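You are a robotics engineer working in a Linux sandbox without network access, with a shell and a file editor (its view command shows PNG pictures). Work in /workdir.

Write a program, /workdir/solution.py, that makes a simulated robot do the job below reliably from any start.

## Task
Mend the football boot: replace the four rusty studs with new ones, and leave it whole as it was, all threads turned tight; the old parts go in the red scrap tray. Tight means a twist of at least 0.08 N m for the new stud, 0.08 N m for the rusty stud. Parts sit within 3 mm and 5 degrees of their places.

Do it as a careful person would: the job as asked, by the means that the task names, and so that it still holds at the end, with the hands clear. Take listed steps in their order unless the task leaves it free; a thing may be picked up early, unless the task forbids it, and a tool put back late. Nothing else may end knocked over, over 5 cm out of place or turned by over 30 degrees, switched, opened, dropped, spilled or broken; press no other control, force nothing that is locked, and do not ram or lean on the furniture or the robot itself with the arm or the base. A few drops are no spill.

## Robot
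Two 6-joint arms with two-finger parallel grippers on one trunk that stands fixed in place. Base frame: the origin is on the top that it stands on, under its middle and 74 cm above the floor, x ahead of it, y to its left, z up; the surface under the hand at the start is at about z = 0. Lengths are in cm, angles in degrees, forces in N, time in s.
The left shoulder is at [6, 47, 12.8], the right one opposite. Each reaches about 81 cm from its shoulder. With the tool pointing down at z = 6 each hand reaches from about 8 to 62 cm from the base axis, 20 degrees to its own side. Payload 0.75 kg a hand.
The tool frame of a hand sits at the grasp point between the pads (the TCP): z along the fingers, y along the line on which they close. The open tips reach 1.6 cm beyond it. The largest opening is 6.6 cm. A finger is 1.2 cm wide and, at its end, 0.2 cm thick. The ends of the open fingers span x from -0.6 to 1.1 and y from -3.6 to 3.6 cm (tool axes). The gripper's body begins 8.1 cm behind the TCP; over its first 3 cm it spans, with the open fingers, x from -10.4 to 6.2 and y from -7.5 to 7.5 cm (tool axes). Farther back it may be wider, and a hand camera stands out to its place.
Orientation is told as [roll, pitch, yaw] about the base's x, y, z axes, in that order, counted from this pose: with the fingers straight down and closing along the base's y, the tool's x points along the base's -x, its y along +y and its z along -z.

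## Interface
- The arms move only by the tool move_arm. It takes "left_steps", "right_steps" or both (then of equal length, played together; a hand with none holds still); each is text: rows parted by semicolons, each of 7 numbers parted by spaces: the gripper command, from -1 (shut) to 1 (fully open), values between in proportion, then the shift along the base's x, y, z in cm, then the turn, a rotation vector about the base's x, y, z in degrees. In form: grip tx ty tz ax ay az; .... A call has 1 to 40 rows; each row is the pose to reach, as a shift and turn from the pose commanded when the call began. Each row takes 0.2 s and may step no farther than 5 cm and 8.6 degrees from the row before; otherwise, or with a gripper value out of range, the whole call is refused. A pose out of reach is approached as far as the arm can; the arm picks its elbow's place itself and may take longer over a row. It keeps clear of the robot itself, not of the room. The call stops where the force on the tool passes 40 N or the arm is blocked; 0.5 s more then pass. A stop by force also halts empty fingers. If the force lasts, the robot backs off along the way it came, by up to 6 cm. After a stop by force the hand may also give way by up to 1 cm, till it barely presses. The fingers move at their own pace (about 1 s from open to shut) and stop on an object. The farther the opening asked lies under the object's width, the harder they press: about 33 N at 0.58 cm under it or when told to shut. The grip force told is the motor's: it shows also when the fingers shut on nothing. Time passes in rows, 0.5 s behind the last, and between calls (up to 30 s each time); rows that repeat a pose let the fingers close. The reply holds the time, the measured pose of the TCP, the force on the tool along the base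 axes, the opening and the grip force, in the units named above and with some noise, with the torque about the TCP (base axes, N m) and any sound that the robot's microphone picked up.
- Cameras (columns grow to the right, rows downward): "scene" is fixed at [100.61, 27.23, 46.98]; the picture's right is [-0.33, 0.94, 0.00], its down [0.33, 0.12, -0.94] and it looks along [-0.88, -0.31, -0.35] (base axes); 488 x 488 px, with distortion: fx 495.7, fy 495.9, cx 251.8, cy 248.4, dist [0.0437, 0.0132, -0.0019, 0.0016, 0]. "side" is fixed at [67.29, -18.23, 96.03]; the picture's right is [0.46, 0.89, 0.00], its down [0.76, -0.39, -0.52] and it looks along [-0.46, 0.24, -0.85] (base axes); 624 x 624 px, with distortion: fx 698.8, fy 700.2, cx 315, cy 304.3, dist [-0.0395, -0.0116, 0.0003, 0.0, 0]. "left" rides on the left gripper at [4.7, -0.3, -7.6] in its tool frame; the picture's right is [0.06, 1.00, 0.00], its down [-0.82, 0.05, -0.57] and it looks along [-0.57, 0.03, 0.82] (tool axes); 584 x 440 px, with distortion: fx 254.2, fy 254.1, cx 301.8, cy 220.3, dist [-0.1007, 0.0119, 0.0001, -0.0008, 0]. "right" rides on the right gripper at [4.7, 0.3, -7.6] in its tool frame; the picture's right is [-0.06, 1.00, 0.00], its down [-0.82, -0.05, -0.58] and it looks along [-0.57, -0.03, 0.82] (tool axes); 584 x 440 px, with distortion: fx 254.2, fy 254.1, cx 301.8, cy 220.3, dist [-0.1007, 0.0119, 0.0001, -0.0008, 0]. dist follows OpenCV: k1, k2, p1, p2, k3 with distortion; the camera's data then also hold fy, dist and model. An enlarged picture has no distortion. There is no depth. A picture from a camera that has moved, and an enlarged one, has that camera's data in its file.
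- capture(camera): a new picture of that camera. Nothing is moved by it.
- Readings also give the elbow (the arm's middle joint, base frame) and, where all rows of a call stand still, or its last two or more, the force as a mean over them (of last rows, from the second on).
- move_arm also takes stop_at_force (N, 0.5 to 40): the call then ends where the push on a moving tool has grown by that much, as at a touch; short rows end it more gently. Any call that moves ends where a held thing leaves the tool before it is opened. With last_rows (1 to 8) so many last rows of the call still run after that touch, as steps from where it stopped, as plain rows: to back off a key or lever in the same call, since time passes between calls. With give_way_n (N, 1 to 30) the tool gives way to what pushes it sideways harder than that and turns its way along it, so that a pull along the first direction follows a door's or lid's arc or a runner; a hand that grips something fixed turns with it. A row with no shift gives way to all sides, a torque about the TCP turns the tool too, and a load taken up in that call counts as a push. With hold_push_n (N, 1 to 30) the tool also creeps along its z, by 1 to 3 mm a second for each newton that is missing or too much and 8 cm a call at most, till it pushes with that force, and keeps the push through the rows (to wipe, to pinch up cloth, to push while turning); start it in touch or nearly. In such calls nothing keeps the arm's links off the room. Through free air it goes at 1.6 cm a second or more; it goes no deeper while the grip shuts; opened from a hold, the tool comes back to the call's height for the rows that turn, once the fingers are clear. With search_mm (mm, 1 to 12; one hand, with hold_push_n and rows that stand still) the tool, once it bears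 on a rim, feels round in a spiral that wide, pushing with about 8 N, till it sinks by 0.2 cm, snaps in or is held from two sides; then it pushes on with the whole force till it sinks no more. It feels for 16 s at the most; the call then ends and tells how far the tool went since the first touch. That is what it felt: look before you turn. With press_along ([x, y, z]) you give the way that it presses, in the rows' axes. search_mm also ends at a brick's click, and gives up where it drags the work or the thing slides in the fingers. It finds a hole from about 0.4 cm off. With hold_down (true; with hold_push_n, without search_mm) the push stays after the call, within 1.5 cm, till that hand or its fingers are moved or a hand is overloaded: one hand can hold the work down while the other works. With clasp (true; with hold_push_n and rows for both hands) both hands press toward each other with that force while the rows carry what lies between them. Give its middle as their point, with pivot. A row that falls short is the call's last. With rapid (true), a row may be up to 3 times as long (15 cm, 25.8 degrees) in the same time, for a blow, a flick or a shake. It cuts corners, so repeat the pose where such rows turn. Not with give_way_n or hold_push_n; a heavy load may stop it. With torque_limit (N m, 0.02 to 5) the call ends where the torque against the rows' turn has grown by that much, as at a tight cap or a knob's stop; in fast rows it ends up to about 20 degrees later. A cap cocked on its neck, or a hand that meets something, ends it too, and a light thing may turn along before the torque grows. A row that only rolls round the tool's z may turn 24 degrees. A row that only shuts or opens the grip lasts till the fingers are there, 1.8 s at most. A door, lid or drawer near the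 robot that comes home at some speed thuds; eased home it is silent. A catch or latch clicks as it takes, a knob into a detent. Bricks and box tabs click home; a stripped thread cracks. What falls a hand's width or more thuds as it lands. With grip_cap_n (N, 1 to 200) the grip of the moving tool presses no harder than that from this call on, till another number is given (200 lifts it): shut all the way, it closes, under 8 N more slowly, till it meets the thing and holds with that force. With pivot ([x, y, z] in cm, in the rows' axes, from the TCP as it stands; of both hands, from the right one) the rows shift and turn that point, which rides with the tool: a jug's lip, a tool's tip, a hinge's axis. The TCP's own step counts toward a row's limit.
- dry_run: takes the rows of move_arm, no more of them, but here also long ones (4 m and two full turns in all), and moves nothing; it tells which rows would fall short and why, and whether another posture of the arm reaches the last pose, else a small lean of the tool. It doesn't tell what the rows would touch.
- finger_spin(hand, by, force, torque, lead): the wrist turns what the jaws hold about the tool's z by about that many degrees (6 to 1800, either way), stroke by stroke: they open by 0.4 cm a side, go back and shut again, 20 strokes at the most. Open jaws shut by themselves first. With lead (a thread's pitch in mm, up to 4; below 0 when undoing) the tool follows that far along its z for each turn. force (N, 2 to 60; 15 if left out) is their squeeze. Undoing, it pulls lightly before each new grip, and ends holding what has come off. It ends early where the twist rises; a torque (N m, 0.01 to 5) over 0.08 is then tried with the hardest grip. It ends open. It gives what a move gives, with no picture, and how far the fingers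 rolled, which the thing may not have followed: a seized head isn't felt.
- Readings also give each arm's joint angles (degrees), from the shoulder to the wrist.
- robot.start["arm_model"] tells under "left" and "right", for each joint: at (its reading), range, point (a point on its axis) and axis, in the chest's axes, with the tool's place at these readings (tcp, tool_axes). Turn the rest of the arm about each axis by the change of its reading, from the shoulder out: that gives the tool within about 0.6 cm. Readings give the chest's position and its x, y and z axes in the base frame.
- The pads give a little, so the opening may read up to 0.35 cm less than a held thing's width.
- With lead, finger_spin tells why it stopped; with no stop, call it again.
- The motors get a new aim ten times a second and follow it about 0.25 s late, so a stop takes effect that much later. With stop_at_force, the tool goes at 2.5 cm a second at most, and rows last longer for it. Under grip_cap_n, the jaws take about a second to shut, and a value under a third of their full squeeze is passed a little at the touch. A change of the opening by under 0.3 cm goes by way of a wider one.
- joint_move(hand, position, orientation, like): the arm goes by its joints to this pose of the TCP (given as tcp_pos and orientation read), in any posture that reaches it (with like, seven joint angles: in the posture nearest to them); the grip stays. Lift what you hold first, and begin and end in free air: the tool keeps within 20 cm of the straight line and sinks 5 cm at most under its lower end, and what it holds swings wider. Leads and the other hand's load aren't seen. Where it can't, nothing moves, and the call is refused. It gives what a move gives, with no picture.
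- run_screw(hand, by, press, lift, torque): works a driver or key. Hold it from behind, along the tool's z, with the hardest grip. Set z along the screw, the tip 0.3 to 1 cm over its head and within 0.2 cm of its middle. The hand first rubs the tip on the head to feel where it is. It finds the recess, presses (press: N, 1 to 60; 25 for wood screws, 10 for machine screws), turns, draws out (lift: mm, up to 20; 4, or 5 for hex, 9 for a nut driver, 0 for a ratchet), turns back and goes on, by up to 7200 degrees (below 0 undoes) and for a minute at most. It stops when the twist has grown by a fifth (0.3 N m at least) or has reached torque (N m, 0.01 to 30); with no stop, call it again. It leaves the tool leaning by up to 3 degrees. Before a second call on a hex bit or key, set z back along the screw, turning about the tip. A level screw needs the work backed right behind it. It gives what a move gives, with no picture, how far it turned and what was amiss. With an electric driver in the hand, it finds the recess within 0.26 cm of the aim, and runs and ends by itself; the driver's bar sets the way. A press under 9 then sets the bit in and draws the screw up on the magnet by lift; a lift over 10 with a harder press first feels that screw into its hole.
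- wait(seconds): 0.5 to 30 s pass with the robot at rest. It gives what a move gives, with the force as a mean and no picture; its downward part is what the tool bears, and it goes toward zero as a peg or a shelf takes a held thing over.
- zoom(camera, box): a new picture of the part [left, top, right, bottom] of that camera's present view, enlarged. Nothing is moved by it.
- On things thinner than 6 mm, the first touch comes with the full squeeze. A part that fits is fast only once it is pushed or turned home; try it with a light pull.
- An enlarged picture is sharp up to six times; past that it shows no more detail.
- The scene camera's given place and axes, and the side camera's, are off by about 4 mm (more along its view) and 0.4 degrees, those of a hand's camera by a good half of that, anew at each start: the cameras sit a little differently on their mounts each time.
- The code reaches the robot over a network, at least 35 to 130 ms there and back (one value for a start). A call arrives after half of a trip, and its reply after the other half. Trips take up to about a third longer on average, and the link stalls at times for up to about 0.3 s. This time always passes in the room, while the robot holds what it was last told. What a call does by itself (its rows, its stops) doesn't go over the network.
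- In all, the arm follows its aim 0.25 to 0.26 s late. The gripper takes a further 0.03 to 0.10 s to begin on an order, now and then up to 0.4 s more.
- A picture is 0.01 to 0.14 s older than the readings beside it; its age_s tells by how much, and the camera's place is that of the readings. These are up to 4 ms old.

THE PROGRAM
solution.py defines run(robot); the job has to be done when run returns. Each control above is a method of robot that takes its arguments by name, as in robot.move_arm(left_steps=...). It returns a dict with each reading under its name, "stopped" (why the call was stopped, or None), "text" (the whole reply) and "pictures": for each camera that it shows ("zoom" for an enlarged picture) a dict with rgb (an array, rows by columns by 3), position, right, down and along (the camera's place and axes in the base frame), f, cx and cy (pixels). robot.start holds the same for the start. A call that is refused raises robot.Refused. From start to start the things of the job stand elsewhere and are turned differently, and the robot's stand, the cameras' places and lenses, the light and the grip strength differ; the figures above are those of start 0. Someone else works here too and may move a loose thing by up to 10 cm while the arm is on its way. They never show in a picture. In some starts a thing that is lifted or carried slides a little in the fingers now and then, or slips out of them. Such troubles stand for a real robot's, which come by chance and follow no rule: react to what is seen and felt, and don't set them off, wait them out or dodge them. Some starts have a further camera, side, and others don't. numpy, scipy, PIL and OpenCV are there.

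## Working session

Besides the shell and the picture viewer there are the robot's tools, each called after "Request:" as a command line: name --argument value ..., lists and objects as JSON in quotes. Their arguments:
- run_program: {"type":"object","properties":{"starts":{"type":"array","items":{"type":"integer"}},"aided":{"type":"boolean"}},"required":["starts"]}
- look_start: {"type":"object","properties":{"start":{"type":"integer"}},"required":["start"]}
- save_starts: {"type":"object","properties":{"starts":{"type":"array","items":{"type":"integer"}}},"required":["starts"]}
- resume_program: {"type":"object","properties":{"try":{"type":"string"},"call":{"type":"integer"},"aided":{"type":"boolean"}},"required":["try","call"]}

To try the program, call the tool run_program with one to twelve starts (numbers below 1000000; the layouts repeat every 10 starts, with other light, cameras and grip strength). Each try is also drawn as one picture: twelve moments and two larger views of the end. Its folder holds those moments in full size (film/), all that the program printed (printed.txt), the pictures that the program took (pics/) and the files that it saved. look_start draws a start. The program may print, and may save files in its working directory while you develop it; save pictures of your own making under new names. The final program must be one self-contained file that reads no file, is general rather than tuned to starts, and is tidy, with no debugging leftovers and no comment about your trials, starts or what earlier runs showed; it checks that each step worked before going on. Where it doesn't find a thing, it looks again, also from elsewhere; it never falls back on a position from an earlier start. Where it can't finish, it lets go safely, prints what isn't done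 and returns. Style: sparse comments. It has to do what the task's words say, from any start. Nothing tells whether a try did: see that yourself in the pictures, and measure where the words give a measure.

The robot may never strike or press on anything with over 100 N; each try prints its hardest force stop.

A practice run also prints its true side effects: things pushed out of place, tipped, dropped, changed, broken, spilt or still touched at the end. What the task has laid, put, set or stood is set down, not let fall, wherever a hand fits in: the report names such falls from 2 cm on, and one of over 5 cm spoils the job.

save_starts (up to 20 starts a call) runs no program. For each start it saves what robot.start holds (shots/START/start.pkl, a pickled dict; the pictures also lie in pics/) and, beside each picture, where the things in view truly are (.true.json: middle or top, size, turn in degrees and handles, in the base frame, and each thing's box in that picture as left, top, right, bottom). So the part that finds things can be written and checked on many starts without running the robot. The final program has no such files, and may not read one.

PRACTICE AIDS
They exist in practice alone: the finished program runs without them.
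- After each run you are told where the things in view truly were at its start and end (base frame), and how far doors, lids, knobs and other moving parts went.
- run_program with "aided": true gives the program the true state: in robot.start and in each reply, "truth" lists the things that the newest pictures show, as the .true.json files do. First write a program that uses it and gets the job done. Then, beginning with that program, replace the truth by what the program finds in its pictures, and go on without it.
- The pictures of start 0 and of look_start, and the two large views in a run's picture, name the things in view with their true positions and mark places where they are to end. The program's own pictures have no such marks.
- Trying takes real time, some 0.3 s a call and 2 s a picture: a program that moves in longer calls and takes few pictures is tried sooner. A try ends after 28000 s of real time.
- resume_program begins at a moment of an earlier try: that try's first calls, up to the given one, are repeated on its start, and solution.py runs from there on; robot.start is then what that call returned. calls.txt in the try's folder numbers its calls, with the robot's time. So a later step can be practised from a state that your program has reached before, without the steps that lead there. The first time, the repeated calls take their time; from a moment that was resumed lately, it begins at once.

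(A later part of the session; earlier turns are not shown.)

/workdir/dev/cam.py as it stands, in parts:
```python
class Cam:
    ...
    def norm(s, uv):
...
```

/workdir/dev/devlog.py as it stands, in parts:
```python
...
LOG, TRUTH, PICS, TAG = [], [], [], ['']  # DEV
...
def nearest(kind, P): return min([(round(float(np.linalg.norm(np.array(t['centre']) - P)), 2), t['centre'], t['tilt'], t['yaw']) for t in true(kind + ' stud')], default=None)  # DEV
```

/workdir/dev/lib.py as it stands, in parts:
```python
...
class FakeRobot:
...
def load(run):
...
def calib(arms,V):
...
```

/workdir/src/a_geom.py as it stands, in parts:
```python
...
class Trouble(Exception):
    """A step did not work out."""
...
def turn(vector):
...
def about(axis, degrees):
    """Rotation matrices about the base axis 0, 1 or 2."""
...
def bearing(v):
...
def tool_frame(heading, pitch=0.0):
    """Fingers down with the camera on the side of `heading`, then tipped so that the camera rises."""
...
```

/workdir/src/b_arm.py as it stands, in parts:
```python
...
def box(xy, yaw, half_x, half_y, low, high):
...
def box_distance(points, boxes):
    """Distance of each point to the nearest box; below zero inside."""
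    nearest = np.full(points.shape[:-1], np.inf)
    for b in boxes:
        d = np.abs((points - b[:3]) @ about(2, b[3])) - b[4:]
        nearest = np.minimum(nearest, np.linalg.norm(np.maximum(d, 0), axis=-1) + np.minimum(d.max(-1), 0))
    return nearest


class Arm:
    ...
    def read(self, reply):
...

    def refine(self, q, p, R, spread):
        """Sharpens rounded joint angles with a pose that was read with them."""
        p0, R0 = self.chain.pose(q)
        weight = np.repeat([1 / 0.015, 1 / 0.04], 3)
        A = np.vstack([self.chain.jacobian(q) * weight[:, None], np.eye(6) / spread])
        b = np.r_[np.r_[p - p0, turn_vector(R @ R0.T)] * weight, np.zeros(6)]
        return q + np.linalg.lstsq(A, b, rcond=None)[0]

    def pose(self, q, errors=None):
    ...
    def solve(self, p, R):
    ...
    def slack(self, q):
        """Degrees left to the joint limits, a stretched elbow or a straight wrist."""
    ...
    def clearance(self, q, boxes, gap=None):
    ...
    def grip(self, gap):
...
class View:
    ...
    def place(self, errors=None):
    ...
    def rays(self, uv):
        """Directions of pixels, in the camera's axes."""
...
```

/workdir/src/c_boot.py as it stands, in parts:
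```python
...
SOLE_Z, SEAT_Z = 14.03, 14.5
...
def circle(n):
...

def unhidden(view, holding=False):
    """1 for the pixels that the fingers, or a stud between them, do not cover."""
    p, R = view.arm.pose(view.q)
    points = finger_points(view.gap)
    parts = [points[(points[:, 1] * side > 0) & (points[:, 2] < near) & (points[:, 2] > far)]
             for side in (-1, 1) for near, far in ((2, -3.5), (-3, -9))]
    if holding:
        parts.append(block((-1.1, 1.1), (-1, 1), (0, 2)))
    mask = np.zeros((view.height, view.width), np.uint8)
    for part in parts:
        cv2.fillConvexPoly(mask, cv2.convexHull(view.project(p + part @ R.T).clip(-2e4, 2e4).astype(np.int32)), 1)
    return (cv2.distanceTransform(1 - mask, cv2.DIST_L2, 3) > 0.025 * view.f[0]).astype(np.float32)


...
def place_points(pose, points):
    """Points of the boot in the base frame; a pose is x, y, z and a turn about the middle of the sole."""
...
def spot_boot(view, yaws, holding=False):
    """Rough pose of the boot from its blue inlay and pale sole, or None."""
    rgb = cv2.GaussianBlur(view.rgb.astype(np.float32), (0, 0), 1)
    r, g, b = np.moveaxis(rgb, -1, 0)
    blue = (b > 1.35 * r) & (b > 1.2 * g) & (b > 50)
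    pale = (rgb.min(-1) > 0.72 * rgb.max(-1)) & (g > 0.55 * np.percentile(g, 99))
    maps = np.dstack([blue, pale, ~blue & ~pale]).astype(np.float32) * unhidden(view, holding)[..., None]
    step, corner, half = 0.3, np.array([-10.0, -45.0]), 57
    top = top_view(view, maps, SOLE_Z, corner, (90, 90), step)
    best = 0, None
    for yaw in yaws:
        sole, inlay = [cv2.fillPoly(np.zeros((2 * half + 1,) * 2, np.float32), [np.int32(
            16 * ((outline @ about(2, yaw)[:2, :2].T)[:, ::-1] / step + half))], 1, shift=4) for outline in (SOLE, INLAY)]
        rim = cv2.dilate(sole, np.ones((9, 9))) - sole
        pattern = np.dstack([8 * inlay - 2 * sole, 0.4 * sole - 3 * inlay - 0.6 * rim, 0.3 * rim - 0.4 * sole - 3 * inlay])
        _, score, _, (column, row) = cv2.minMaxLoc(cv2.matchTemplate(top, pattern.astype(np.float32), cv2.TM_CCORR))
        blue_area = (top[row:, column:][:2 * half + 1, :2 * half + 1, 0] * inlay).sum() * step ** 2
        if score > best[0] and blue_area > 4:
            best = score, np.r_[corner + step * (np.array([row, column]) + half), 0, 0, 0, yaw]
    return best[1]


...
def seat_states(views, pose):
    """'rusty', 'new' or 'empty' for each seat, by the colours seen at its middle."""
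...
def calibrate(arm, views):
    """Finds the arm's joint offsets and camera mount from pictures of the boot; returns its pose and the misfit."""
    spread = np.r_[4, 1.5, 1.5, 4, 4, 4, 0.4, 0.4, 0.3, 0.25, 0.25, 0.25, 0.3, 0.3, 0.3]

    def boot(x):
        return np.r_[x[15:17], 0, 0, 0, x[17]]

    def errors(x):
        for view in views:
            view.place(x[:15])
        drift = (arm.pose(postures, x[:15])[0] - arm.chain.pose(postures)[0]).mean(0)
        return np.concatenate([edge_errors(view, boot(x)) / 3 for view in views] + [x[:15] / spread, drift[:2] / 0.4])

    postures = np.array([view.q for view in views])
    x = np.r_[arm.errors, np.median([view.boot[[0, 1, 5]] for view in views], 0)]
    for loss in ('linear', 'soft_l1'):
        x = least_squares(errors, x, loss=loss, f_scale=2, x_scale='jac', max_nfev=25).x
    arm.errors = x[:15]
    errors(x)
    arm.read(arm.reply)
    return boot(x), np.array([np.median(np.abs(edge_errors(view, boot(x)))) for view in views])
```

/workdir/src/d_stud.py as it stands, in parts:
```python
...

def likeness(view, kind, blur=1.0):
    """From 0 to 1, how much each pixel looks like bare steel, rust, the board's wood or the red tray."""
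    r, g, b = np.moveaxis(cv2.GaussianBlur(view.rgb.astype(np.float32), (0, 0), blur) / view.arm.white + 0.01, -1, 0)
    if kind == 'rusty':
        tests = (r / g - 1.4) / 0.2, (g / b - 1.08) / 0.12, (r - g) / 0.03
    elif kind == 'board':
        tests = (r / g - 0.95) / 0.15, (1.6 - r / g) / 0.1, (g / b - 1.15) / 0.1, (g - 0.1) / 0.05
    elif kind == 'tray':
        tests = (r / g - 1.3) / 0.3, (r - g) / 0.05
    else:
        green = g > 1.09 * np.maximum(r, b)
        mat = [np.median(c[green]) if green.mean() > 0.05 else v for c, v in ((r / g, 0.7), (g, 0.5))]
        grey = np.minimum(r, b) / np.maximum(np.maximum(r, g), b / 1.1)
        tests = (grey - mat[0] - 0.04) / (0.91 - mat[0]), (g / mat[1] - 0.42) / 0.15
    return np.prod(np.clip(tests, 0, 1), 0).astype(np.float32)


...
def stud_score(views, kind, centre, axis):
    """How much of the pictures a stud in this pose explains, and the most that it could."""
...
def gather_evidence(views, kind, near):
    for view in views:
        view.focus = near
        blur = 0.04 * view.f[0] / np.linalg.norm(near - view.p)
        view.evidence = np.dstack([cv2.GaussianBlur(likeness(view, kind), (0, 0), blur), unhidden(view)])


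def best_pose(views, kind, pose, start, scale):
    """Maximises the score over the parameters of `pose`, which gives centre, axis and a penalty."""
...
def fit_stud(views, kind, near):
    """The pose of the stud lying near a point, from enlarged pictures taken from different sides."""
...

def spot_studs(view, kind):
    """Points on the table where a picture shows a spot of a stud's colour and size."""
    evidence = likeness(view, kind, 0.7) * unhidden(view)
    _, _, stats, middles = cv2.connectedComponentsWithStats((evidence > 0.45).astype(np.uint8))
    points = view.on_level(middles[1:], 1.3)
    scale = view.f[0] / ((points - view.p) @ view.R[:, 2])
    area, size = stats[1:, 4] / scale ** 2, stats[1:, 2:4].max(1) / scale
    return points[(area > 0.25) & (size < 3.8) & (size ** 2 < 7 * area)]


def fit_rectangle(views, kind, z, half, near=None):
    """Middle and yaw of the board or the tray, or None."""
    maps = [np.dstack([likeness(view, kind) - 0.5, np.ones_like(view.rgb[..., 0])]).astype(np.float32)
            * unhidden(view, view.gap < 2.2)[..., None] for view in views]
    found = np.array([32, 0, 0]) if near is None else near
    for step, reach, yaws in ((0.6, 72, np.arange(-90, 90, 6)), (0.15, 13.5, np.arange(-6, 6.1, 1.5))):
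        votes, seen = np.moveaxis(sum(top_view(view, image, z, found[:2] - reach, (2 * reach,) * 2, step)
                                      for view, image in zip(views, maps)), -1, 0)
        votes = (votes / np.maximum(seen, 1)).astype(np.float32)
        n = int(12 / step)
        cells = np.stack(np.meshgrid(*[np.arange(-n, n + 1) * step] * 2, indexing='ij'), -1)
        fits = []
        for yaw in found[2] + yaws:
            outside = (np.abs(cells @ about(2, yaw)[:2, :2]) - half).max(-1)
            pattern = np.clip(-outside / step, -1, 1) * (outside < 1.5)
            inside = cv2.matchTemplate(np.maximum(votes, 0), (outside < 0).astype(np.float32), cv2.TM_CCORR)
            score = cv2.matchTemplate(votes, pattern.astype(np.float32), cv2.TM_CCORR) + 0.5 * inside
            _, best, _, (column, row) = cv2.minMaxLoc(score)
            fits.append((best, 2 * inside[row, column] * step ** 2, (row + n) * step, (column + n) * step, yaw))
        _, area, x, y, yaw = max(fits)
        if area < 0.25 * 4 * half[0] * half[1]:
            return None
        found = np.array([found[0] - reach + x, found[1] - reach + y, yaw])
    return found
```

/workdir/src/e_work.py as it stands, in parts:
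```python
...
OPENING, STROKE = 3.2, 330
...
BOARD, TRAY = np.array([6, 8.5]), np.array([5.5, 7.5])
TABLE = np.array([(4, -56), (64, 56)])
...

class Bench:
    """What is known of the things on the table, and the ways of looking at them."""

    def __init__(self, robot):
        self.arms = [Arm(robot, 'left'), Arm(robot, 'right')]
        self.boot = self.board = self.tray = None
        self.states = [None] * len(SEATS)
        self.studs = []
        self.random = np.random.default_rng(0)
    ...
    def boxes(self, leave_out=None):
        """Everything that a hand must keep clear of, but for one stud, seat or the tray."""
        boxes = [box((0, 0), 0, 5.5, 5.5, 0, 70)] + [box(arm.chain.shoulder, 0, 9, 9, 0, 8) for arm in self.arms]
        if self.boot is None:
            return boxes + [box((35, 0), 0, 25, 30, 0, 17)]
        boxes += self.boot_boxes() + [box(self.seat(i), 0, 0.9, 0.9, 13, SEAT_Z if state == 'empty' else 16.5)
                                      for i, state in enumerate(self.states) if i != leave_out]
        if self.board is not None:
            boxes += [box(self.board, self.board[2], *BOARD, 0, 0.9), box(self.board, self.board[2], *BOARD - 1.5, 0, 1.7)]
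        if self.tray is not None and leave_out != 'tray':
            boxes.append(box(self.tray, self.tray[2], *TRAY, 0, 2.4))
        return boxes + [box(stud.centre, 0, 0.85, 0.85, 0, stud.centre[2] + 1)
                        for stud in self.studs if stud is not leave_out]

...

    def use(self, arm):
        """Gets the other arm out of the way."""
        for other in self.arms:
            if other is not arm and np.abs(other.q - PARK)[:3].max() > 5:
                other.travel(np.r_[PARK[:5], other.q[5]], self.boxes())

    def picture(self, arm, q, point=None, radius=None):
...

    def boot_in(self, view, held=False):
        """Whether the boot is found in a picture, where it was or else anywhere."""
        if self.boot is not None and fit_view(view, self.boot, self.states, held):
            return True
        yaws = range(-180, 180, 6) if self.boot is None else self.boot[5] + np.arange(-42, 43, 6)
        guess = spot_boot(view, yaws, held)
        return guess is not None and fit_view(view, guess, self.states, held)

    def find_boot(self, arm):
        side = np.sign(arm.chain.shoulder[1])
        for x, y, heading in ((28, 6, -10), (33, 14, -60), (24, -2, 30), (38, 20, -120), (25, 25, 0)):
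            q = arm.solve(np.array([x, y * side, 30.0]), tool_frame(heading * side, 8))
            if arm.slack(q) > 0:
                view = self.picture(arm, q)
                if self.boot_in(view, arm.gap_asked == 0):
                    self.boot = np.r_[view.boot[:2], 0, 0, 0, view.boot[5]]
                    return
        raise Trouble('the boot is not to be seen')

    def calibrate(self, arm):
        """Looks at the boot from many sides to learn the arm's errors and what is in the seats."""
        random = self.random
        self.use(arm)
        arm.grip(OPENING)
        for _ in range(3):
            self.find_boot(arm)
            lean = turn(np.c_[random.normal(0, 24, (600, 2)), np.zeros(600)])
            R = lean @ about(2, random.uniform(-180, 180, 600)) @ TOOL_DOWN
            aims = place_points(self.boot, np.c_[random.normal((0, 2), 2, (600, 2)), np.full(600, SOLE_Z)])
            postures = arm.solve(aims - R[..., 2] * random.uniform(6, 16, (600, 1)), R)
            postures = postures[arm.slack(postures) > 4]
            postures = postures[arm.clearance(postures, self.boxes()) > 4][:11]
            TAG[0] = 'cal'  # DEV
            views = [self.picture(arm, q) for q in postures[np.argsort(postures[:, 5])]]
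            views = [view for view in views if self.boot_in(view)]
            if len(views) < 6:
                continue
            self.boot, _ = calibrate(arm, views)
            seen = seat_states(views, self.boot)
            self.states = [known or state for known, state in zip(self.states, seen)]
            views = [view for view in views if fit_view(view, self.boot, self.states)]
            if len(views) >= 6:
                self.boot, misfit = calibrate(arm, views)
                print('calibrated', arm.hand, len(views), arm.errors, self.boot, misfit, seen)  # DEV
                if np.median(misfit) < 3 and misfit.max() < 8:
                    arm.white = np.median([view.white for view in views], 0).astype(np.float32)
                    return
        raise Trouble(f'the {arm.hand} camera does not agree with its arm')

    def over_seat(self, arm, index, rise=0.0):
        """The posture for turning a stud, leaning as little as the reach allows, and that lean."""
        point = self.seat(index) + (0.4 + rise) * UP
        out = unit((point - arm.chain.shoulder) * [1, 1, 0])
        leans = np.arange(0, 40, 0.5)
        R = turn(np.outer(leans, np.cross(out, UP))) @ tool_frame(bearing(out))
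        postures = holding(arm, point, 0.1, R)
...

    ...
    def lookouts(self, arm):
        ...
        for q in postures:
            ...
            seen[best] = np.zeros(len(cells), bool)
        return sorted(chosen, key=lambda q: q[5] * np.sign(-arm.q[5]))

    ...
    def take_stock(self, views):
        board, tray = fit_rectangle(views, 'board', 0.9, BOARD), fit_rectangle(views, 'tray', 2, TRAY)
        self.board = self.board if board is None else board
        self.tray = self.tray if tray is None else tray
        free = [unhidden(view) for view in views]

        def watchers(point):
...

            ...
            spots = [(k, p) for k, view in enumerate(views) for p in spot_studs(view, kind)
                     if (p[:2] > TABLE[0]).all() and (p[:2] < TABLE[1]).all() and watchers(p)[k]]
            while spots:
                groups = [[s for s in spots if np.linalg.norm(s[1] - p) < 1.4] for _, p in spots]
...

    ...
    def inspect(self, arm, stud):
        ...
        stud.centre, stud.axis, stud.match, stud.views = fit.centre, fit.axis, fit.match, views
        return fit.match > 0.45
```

View /workdir/v/m.png

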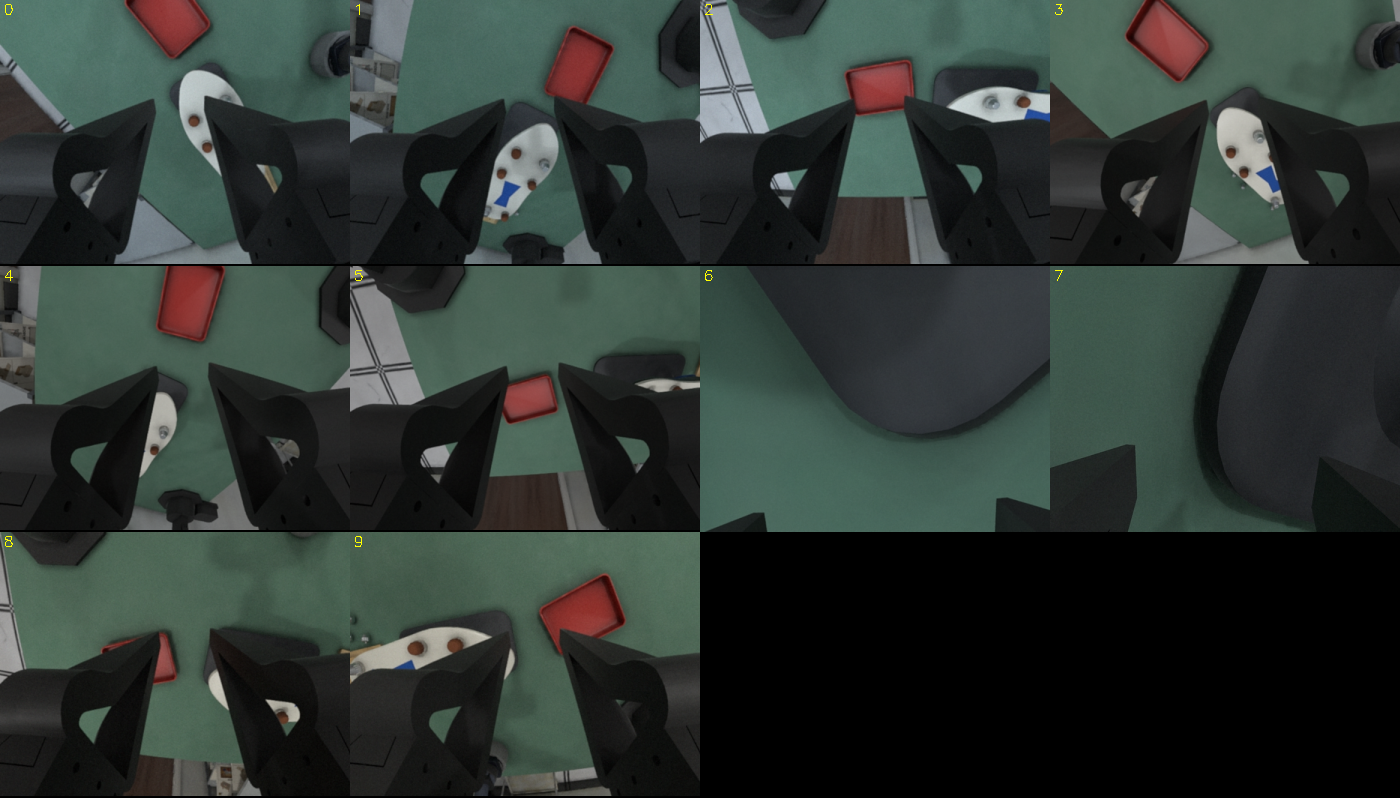

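```bash
cd /workdir; git mv 2>/dev/null; mv src/e_work.py src/e_bench.py; cat >> dev/devlog.py <<'E'
DEVFILE = open('dev.txt', 'w') if 'FakeRobot' not in globals() and 'glob' not in globals() else None  # DEV
def note(*a): print(*a, file=DEVFILE, flush=True)  # DEV
E
python3 - <<'E'
s=open('src/e_bench.py').read()
s=s.replace("print(","note(")
a=s.index("    def find_boot("); b=s.index("    def over_seat(")
s=s[:a]+'''    def aimed(self, arm, middle, distances, spread):
        """Postures, drawn by chance, in which the fingers point at the level of the sole near a place."""
        lean = turn(np.c_[self.random.normal(0, 24, (600, 2)), np.zeros(600)])
        R = lean @ tool_frame(self.random.uniform(-180, 180, 600))
        aims = np.c_[self.random.normal(middle[:2], spread, (600, 2)), np.full(600, SOLE_Z)]
        postures = arm.solve(aims - R[..., 2] * self.random.uniform(*distances, (600, 1)), R)
        postures = postures[arm.slack(postures) > 4]
        return postures[arm.clearance(postures, self.boxes()) > 4]

    def find_boot(self, arm):
        middle = np.array([34, 0]) if self.boot is None else self.boot
        for attempt in range(14):
            for q in self.aimed(arm, middle, (15, 22), 2 + attempt)[:1]:
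                view = self.picture(arm, q)
                if self.boot_in(view):
                    self.boot = np.r_[view.boot[:2], 0, 0, 0, view.boot[5]]
                    return
        raise Trouble('the boot is not to be seen')

    def calibrate(self, arm):
        """Looks at the boot from many sides to learn the arm's errors and what is in the seats."""
        self.use(arm)
        arm.grip(OPENING)
        known = self.boot if any(other.white is not None for other in self.arms) else None
        self.find_boot(arm)
        TAG[0] = 'cal'  # DEV
        postures = self.aimed(arm, place_points(self.boot, np.array([0, 2, SOLE_Z])), (6, 16), 2)[:11]
        views = [self.picture(arm, q) for q in by_roll(arm, postures)]
        for _ in range(2):
            views = [view for view in views if self.boot_in(view)]
            if len(views) < 7:
                raise Trouble('the boot is seen too seldom')
            boot, misfit = calibrate(arm, views)
            if misfit.max() > 8:
                arm.correct(np.zeros(15))
                raise Trouble('the pictures of the boot do not agree')
            self.boot, self.states = boot, [a or b for a, b in zip(self.states, seat_states(views, boot))]
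        note('calibrated', arm.hand, len(views), arm.errors, self.boot, misfit.max(), self.states)  # DEV
        if known is not None and np.linalg.norm(known[:2] - boot[:2]) < 2.5:
            arm.correct(arm.errors + np.r_[np.zeros(6), known[:2] - boot[:2], np.zeros(7)])
            self.boot = np.r_[known[:2], boot[2:]]
        arm.white = np.median([view.white for view in views], 0).astype(np.float32)

'''+s[b:]
s=s.replace("return sorted(chosen, key=lambda q: q[5] * np.sign(-arm.q[5]))","return by_roll(arm, chosen)")
s=s.replace("class Bench:",'''def by_roll(arm, postures):
    return sorted(postures, key=lambda q: -q[5] * np.sign(arm.q[5]))


class Bench:''')
s=s.replace("def boot_in(self, view, held=False):","def boot_in(self, view):").replace(", self.states, held)",", self.states)").replace("spot_boot(view, yaws, held)","spot_boot(view, yaws)").replace("self.boot_in(view, arm.gap_asked == 0)","self.boot_in(view)")
s=s.replace("""        if self.tray is not None and leave_out != 'tray':
            boxes.append(box(self.tray, self.tray[2], *TRAY, 0, 2.4))
""","""        if self.tray is not None:
            for way in np.vstack([np.eye(2), -np.eye(2)]):
                middle = self.tray[:2] + about(2, self.tray[2])[:2, :2] @ (way * (TRAY - 0.4))
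                boxes.append(box(middle, self.tray[2], *np.where(way, 0.6, TRAY), 0, 2.4))
""").replace("but for one stud, seat or the tray","but for one stud or seat")
s=s.replace("""        board, tray = fit_rectangle(views, 'board', 0.9, BOARD), fit_rectangle(views, 'tray', 2, TRAY)
        self.board = self.board if board is None else board
        self.tray = self.tray if tray is None else tray
""","""        board, share = fit_rectangle(views, 'board', 0.9, BOARD)
        self.board = board if share > 0.7 else self.board
        tray, share = fit_rectangle(views, 'tray', 2, TRAY)
        self.tray = tray if share > 0.8 else self.tray
""")
s=s.replace("(p[:2] < TABLE[1]).all() and watchers(p)[k]]","(p[:2] < TABLE[1]).all() and watchers(p)[k]\n                     and not (kind == 'rusty' and self.in_tray(p))]")
s=s.replace("    def use(self, arm):",'''    def in_tray(self, points):
        return self.tray is not None and box_distance(points, [box(self.tray, self.tray[2], *TRAY, -1, 5)]) < 0

    def use(self, arm):''')
s=s.replace("        return fit.match > 0.45\n","        return fit.match > 0.45 and stands_out(views, fit)\n")
open('src/e_bench.py','w').write(s)

s=open('src/c_boot.py').read()
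s=s.replace("def unhidden(view, holding=False):","def unhidden(view):").replace("    if holding:\n","    if view.gap < 2.2:\n").replace(", holding=False","").replace("unhidden(view, holding)","unhidden(view)")
s=s.replace("""    arm.errors = x[:15]
    errors(x)
    arm.read(arm.reply)
""","""    errors(x)
    arm.correct(x[:15])
""")
open('src/c_boot.py','w').write(s)
s=open('src/b_arm.py').read()
s=s.replace("    def refine(self, q",'''    def correct(self, errors):
        self.errors = errors
        self.p, self.R = self.pose(self.q)

    def refine(self, q''')
s=s.replace("""    for b in boxes:
        d =""","""    for b in boxes:
        d =""")
open('src/b_arm.py','w').write(s)

s=open('src/d_stud.py').read()
s=s.replace("(g / mat[1] - 0.42) / 0.15","(g / mat[1] - DARK) / 0.17").replace("def likeness(","DARK = 0.58\n\n\ndef likeness(")
s=s.replace("""    _, _, stats, middles = cv2.connectedComponentsWithStats((evidence > 0.45).astype(np.uint8))
""","""    spots = (evidence > 0.45).astype(np.uint8)
    if kind == 'rusty':
        spots = cv2.morphologyEx(spots, cv2.MORPH_OPEN, np.ones((4, 4)))
    _, _, stats, middles = cv2.connectedComponentsWithStats(spots)
""").replace("(area > 0.25)","(area > (1 if kind == 'rusty' else 0.2))")
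s=s.replace('''"""Middle and yaw of the board or the tray, or None."""''','''"""Middle and yaw of the board or the tray, and the share of it that is seen."""''')
s=s.replace("unhidden(view, view.gap < 2.2)","unhidden(view)")
s=s.replace("""        if area < 0.25 * 4 * half[0] * half[1]:
            return None
""","").replace("""    return found
""","""    return found, area / (4 * half.prod())
""")
s=s.replace("def spot_studs(",'''def stands_out(views, stud):
    """Whether the fit is to a thing of a stud's size rather than to a wide patch of its colour."""
    beside = [stud_score(views, stud.kind, stud.centre + 1.8 * way, stud.axis)[0] for way in circle(8)]
    return np.sort(beside)[4] < 0


def refit_stud(view, stud):
    """The stud's pose as one more picture shows it."""
    gather_evidence([view], stud.kind, stud.centre)
    return best_pose([view], stud.kind, lambda x: (stud.centre + x, stud.axis, 0.6 * x @ x), np.zeros(3), [0.15] * 3)[1]


def spot_studs(''')
open('src/d_stud.py','w').write(s)
E
cat > dev/t9.py <<'E'
exec(open('dev/lib.py').read())
import time
for run in sys.argv[1:]:
    d,arms,V=load(run); out=calib(arms,V); T=d['start']['truth']
    B=Bench(FakeRobot(d['start'])); B.arms=list(arms.values()); B.states=['rusty','new','rusty','rusty','new','rusty']
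    print(run)
    for h in ('right','left'):
        B.boot=out[h]; B.studs=[]; B.take_stock([v for v in V if v.tag=='survey' and v.hand==h])
    S=[v for v in V if v.tag=='stud']
    for k in range(0,len(S),3):
        U=S[k:k+3]; c=[(v.p,v.rays(np.array([v.width/2,v.height/2]))@v.R.T) for v in U]; P=np.mean([p+r*(.9-p[2])/r[2] for p,r in c],0); TRUTH[:]=U[0].truth
        f=fit_stud(U,'new',P); print('   ',f.centre,'%.0f %.0f %.2f'%(f.tilt,bearing(f.axis),f.match),stands_out(U,f),LOG[-1][1],nearest('new',f.centre))
E
python3 dev/t9.py 020_start13 020_start16 020_start17 020_start28 020_start19 | sed 's/np.float64//g; s/array//g' | cut -c1-330
```

```text
020_start13
  stock None [ 28.7  -26.85  10.5 ] [('new', ([44.7 , -5.74]), (1.4)), ('new', ([39.25, 19.06]), (1.2)), ('new', ([35.74, 18.03]), 0.77)]
  stock [31.4  28.05  0.  ] [ 28.7  -26.85  10.5 ] [('new', ([35.86, 17.48]), (1.5)), ('new', ([39.37, 18.65]), (1.5)), ('new', ([44.85, -6.49]), (1.3)), ('new', ([39.58, 41.24]), (1.2)), ('new', ([ 38.56, -10.42]), 0.77), ('new', ([ 4.99, -0.01]), (0.6)), ('rusty', ([ 23.73, -19.81]), 0.77)]
    [39.35 18.63  0.98] 0 0 0.74 True [(0.81, 0), (0.57, 111), (0.56, 111), (0.45, 90)] (0.44, [39.0, 18.4, 1.1], 0, -176.0)
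    [35.88 17.42  0.95] 0 0 0.77 True [(0.8, 0), (0.54, 111), (0.52, 111), (0.48, 90)] (0.47, [35.5, 17.2, 1.1], 0, 30.0)
    [39.57 40.86  1.  ] 0 0 0.72 True [(0.8, 0), (0.67, 111), (0.58, 111), (0.46, 90)] (0.42, [39.2, 40.7, 1.1], 0, -119.0)
    [44.7  -6.11  1.15] 0 0 0.69 True [(0.76, 0), (0.65, 111), (0.61, 111), (0.44, 90)] (0.41, [44.3, -6.2, 1.1], 0, -15.0)
    [ 31.43 -11.34  -0.33] 111 10 0.36 False [(0.18, 111), (0.18, 111), (0.11, 90), (0.08, 180)] (13.93, [44.3, -6.2, 1.1], 0, -15.0)
    [39.34  5.72 -1.13] 90 172 0.01 False [(0.0, 90), (0.0, 0), (-0.0, 90), (-0.0, 111)] (12.31, [35.5, 17.2, 1.1], 0, 30.0)
020_start16
  stock None [ 29.3  -31.95   6.  ] [('new', ([41.45,  5.35]), (1.2)), ('new', ([42.68, 13.43]), (1.2)), ('new', ([40.89, 23.36]), 0.77)]
  stock [31.55 28.2   1.5 ] [ 29.3  -31.95   6.  ] [('new', ([42.03, 23.22]), (1.8)), ('new', ([43.76, 13.05]), (1.6)), ('new', ([42.51,  4.86]), (1.5)), ('new', ([37.5 , 34.54]), (1.3))]
    [42.45  5.16  0.98] 0 0 0.64 True [(0.71, 0), (0.6, 111), (0.6, 111), (0.42, 90)] (0.66, [41.9, 4.8, 1.1], 0, -105.0)
    [43.65 13.23  0.96] 0 0 0.70 True [(0.77, 0), (0.48, 111), (0.47, 111), (0.33, 90)] (0.71, [43.1, 12.8, 1.1], 0, 65.0)
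    [42.   23.29  0.96] 0 0 0.64 True [(0.71, 0), (0.5, 111), (0.46, 111), (0.33, 90)] (0.65, [41.5, 22.9, 1.1], 0, 146.0)
    [37.45 34.18  1.91] 0 0 0.73 True [(0.91, 0), (0.71, 111), (0.63, 111), (0.55, 90)] (0.67, [36.9, 33.8, 2.0], 0, 151.0)
    [ 42.21  -3.6  -35.38] 0 0 0.00 True [(-0.0, 0), (-0.0, 90), (-0.0, 90), (-0.0, 111)] (37.44, [41.9, 4.8, 1.1], 0, -105.0)
    [ 18.88 -52.25 -16.66] 111 22 0.00 True [(0.0, 111), (-0.0, 0), (-0.0, 90), (-0.0, 90)] (55.24, [29.0, -8.2, 15.1], 0, -90.0)
020_start17
  stock None [ 31.55 -32.85 -22.5 ] [('new', ([45.1 ,  9.53]), (1.2)), ('new', ([40.01, 17.8 ]), 0.77)]
  stock [31.55 28.2   1.5 ] [ 31.55 -32.85 -22.5 ] [('new', ([41.07, 17.29]), (1.6)), ('new', ([43.55, 36.  ]), (1.5)), ('new', ([46.06,  8.91]), (1.4)), ('new', ([35.91, 42.37]), (1.2)), ('new', ([4.81, 0.93]), (0.6)), ('new', ([37.68, -9.97]), 0.77)]
    [41.1  17.34  0.91] 0 0 0.73 True [(0.8, 0), (0.54, 111), (0.52, 111), (0.41, 90)] (0.77, [40.5, 16.9, 1.1], 0, 142.0)
    [43.51 35.82  0.89] 0 0 0.70 True [(0.75, 0), (0.63, 111), (0.55, 111), (0.43, 90)] (0.77, [42.9, 35.4, 1.1], 0, 155.0)
    [45.96  9.17  0.93] 0 0 0.73 True [(0.8, 0), (0.68, 111), (0.53, 111), (0.43, 90)] (0.75, [45.4, 8.7, 1.1], 0, 70.0)
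    [35.85 42.24  0.92] 0 0 0.72 True [(0.78, 0), (0.66, 111), (0.6, 111), (0.45, 90)] (0.8, [35.2, 41.8, 1.1], 0, -53.0)
    [ 43.42 -38.08 -66.41] 0 0 0.00 False [(-0.0, 0), (-0.0, 90), (-0.0, 111), (-0.0, 180)] (82.16, [45.4, 8.7, 1.1], 0, 70.0)
    [ 44.84 -40.52 -46.46] 0 0 0.00 False [(-0.0, 0), (-0.0, 90), (-0.0, 180), (-0.0, 90)] (68.45, [45.4, 8.7, 1.1], 0, 70.0)
020_start28
  stock None [ 35.3  -28.35  19.5 ] [('new', ([39.59, 22.81]), 0.77)]
  stock [30.65 27.6   1.5 ] [ 35.3  -28.35  19.5 ] [('new', ([40.06, 28.35]), (1.8)), ('new', ([38.83, 22.89]), (1.6)), ('new', ([39.39, 34.85]), (1.5)), ('new', ([44.33, 25.16]), (1.5))]
    [40.41 28.44  0.96] 90 -171 1.00 True [(1.68, 90), (1.48, 180), (1.38, 90), (1.26, 111)] (0.25, [40.6, 28.6, 0.9], 90, 97.0)
    [38.52 22.94  1.05] 111 0 1.02 True [(0.93, 111), (0.65, 90), (0.52, 90), (0.5, 111)] (0.62, [39.1, 23.1, 0.9], 111, -85.0)
    [39.35 34.72  0.89] 0 0 0.76 True [(0.83, 0), (0.7, 111), (0.63, 111), (0.55, 90)] (0.42, [39.7, 34.8, 1.1], 0, 142.0)
    [44.15 25.22  0.88] 0 0 0.75 True [(0.82, 0), (0.62, 111), (0.58, 111), (0.45, 90)] (0.42, [44.5, 25.3, 1.1], 0, 13.0)
    [ 26.91 -29.69   1.62] 0 0 0.00 False [(-0.0, 0), (-0.0, 90), (-0.0, 90), (-0.0, 111)] (25.45, [29.0, -8.2, 15.1], 0, -90.0)
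    [  38.28  -21.17 -123.89] 90 -40 0.00 False [(-0.0, 90), (-0.0, 90), (-0.0, 111), (-0.0, 0)] (132.42, [39.1, 23.1, 0.9], 111, -85.0)
020_start19
  stock None [ 35.45 -24.15   1.5 ] [('new', ([40.99, 14.08]), (1.2))]
  stock [31.4  28.05  1.5 ] [ 35.45 -24.15   1.5 ] [('new', ([42.28, 13.3 ]), (1.6)), ('new', ([43.15, 24.83]), (1.5)), ('new', ([20.33, 24.75]), (1.5)), ('new', ([40.62, 37.15]), (1.3))]
    [42.14 13.55  1.02] 0 0 0.73 True [(0.8, 0), (0.61, 111), (0.53, 111), (0.39, 90)] (0.43, [41.8, 13.3, 1.1], 0, -18.0)
    [20.56 24.74  0.94] 0 0 0.74 True [(0.8, 0), (0.68, 111), (0.56, 111), (0.47, 90)] (0.46, [20.2, 24.5, 1.1], 0, -167.0)
    [43.05 24.83  1.01] 0 0 0.74 True [(0.82, 0), (0.66, 111), (0.61, 111), (0.49, 90)] (0.42, [42.7, 24.6, 1.1], 0, 176.0)
    [40.52 37.    1.03] 0 0 0.74 True [(0.82, 0), (0.7, 111), (0.59, 111), (0.51, 90)] (0.39, [40.2, 36.8, 1.1], 0, -66.0)
    [27.65 -5.7   4.58] 111 -47 0.05 True [(0.03, 111), (0.0, 111), (0.0, 90), (0.0, 180)] (10.9, [29.0, -8.2, 15.1], 0, -90.0)
    [ 45.5  -26.76 -19.22] 111 94 0.00 False [(-0.0, 111), (-0.0, 90), (-0.0, 0), (-0.0, 90)] (42.36, [29.0, -8.2, 15.1], 0, -90.0)
```

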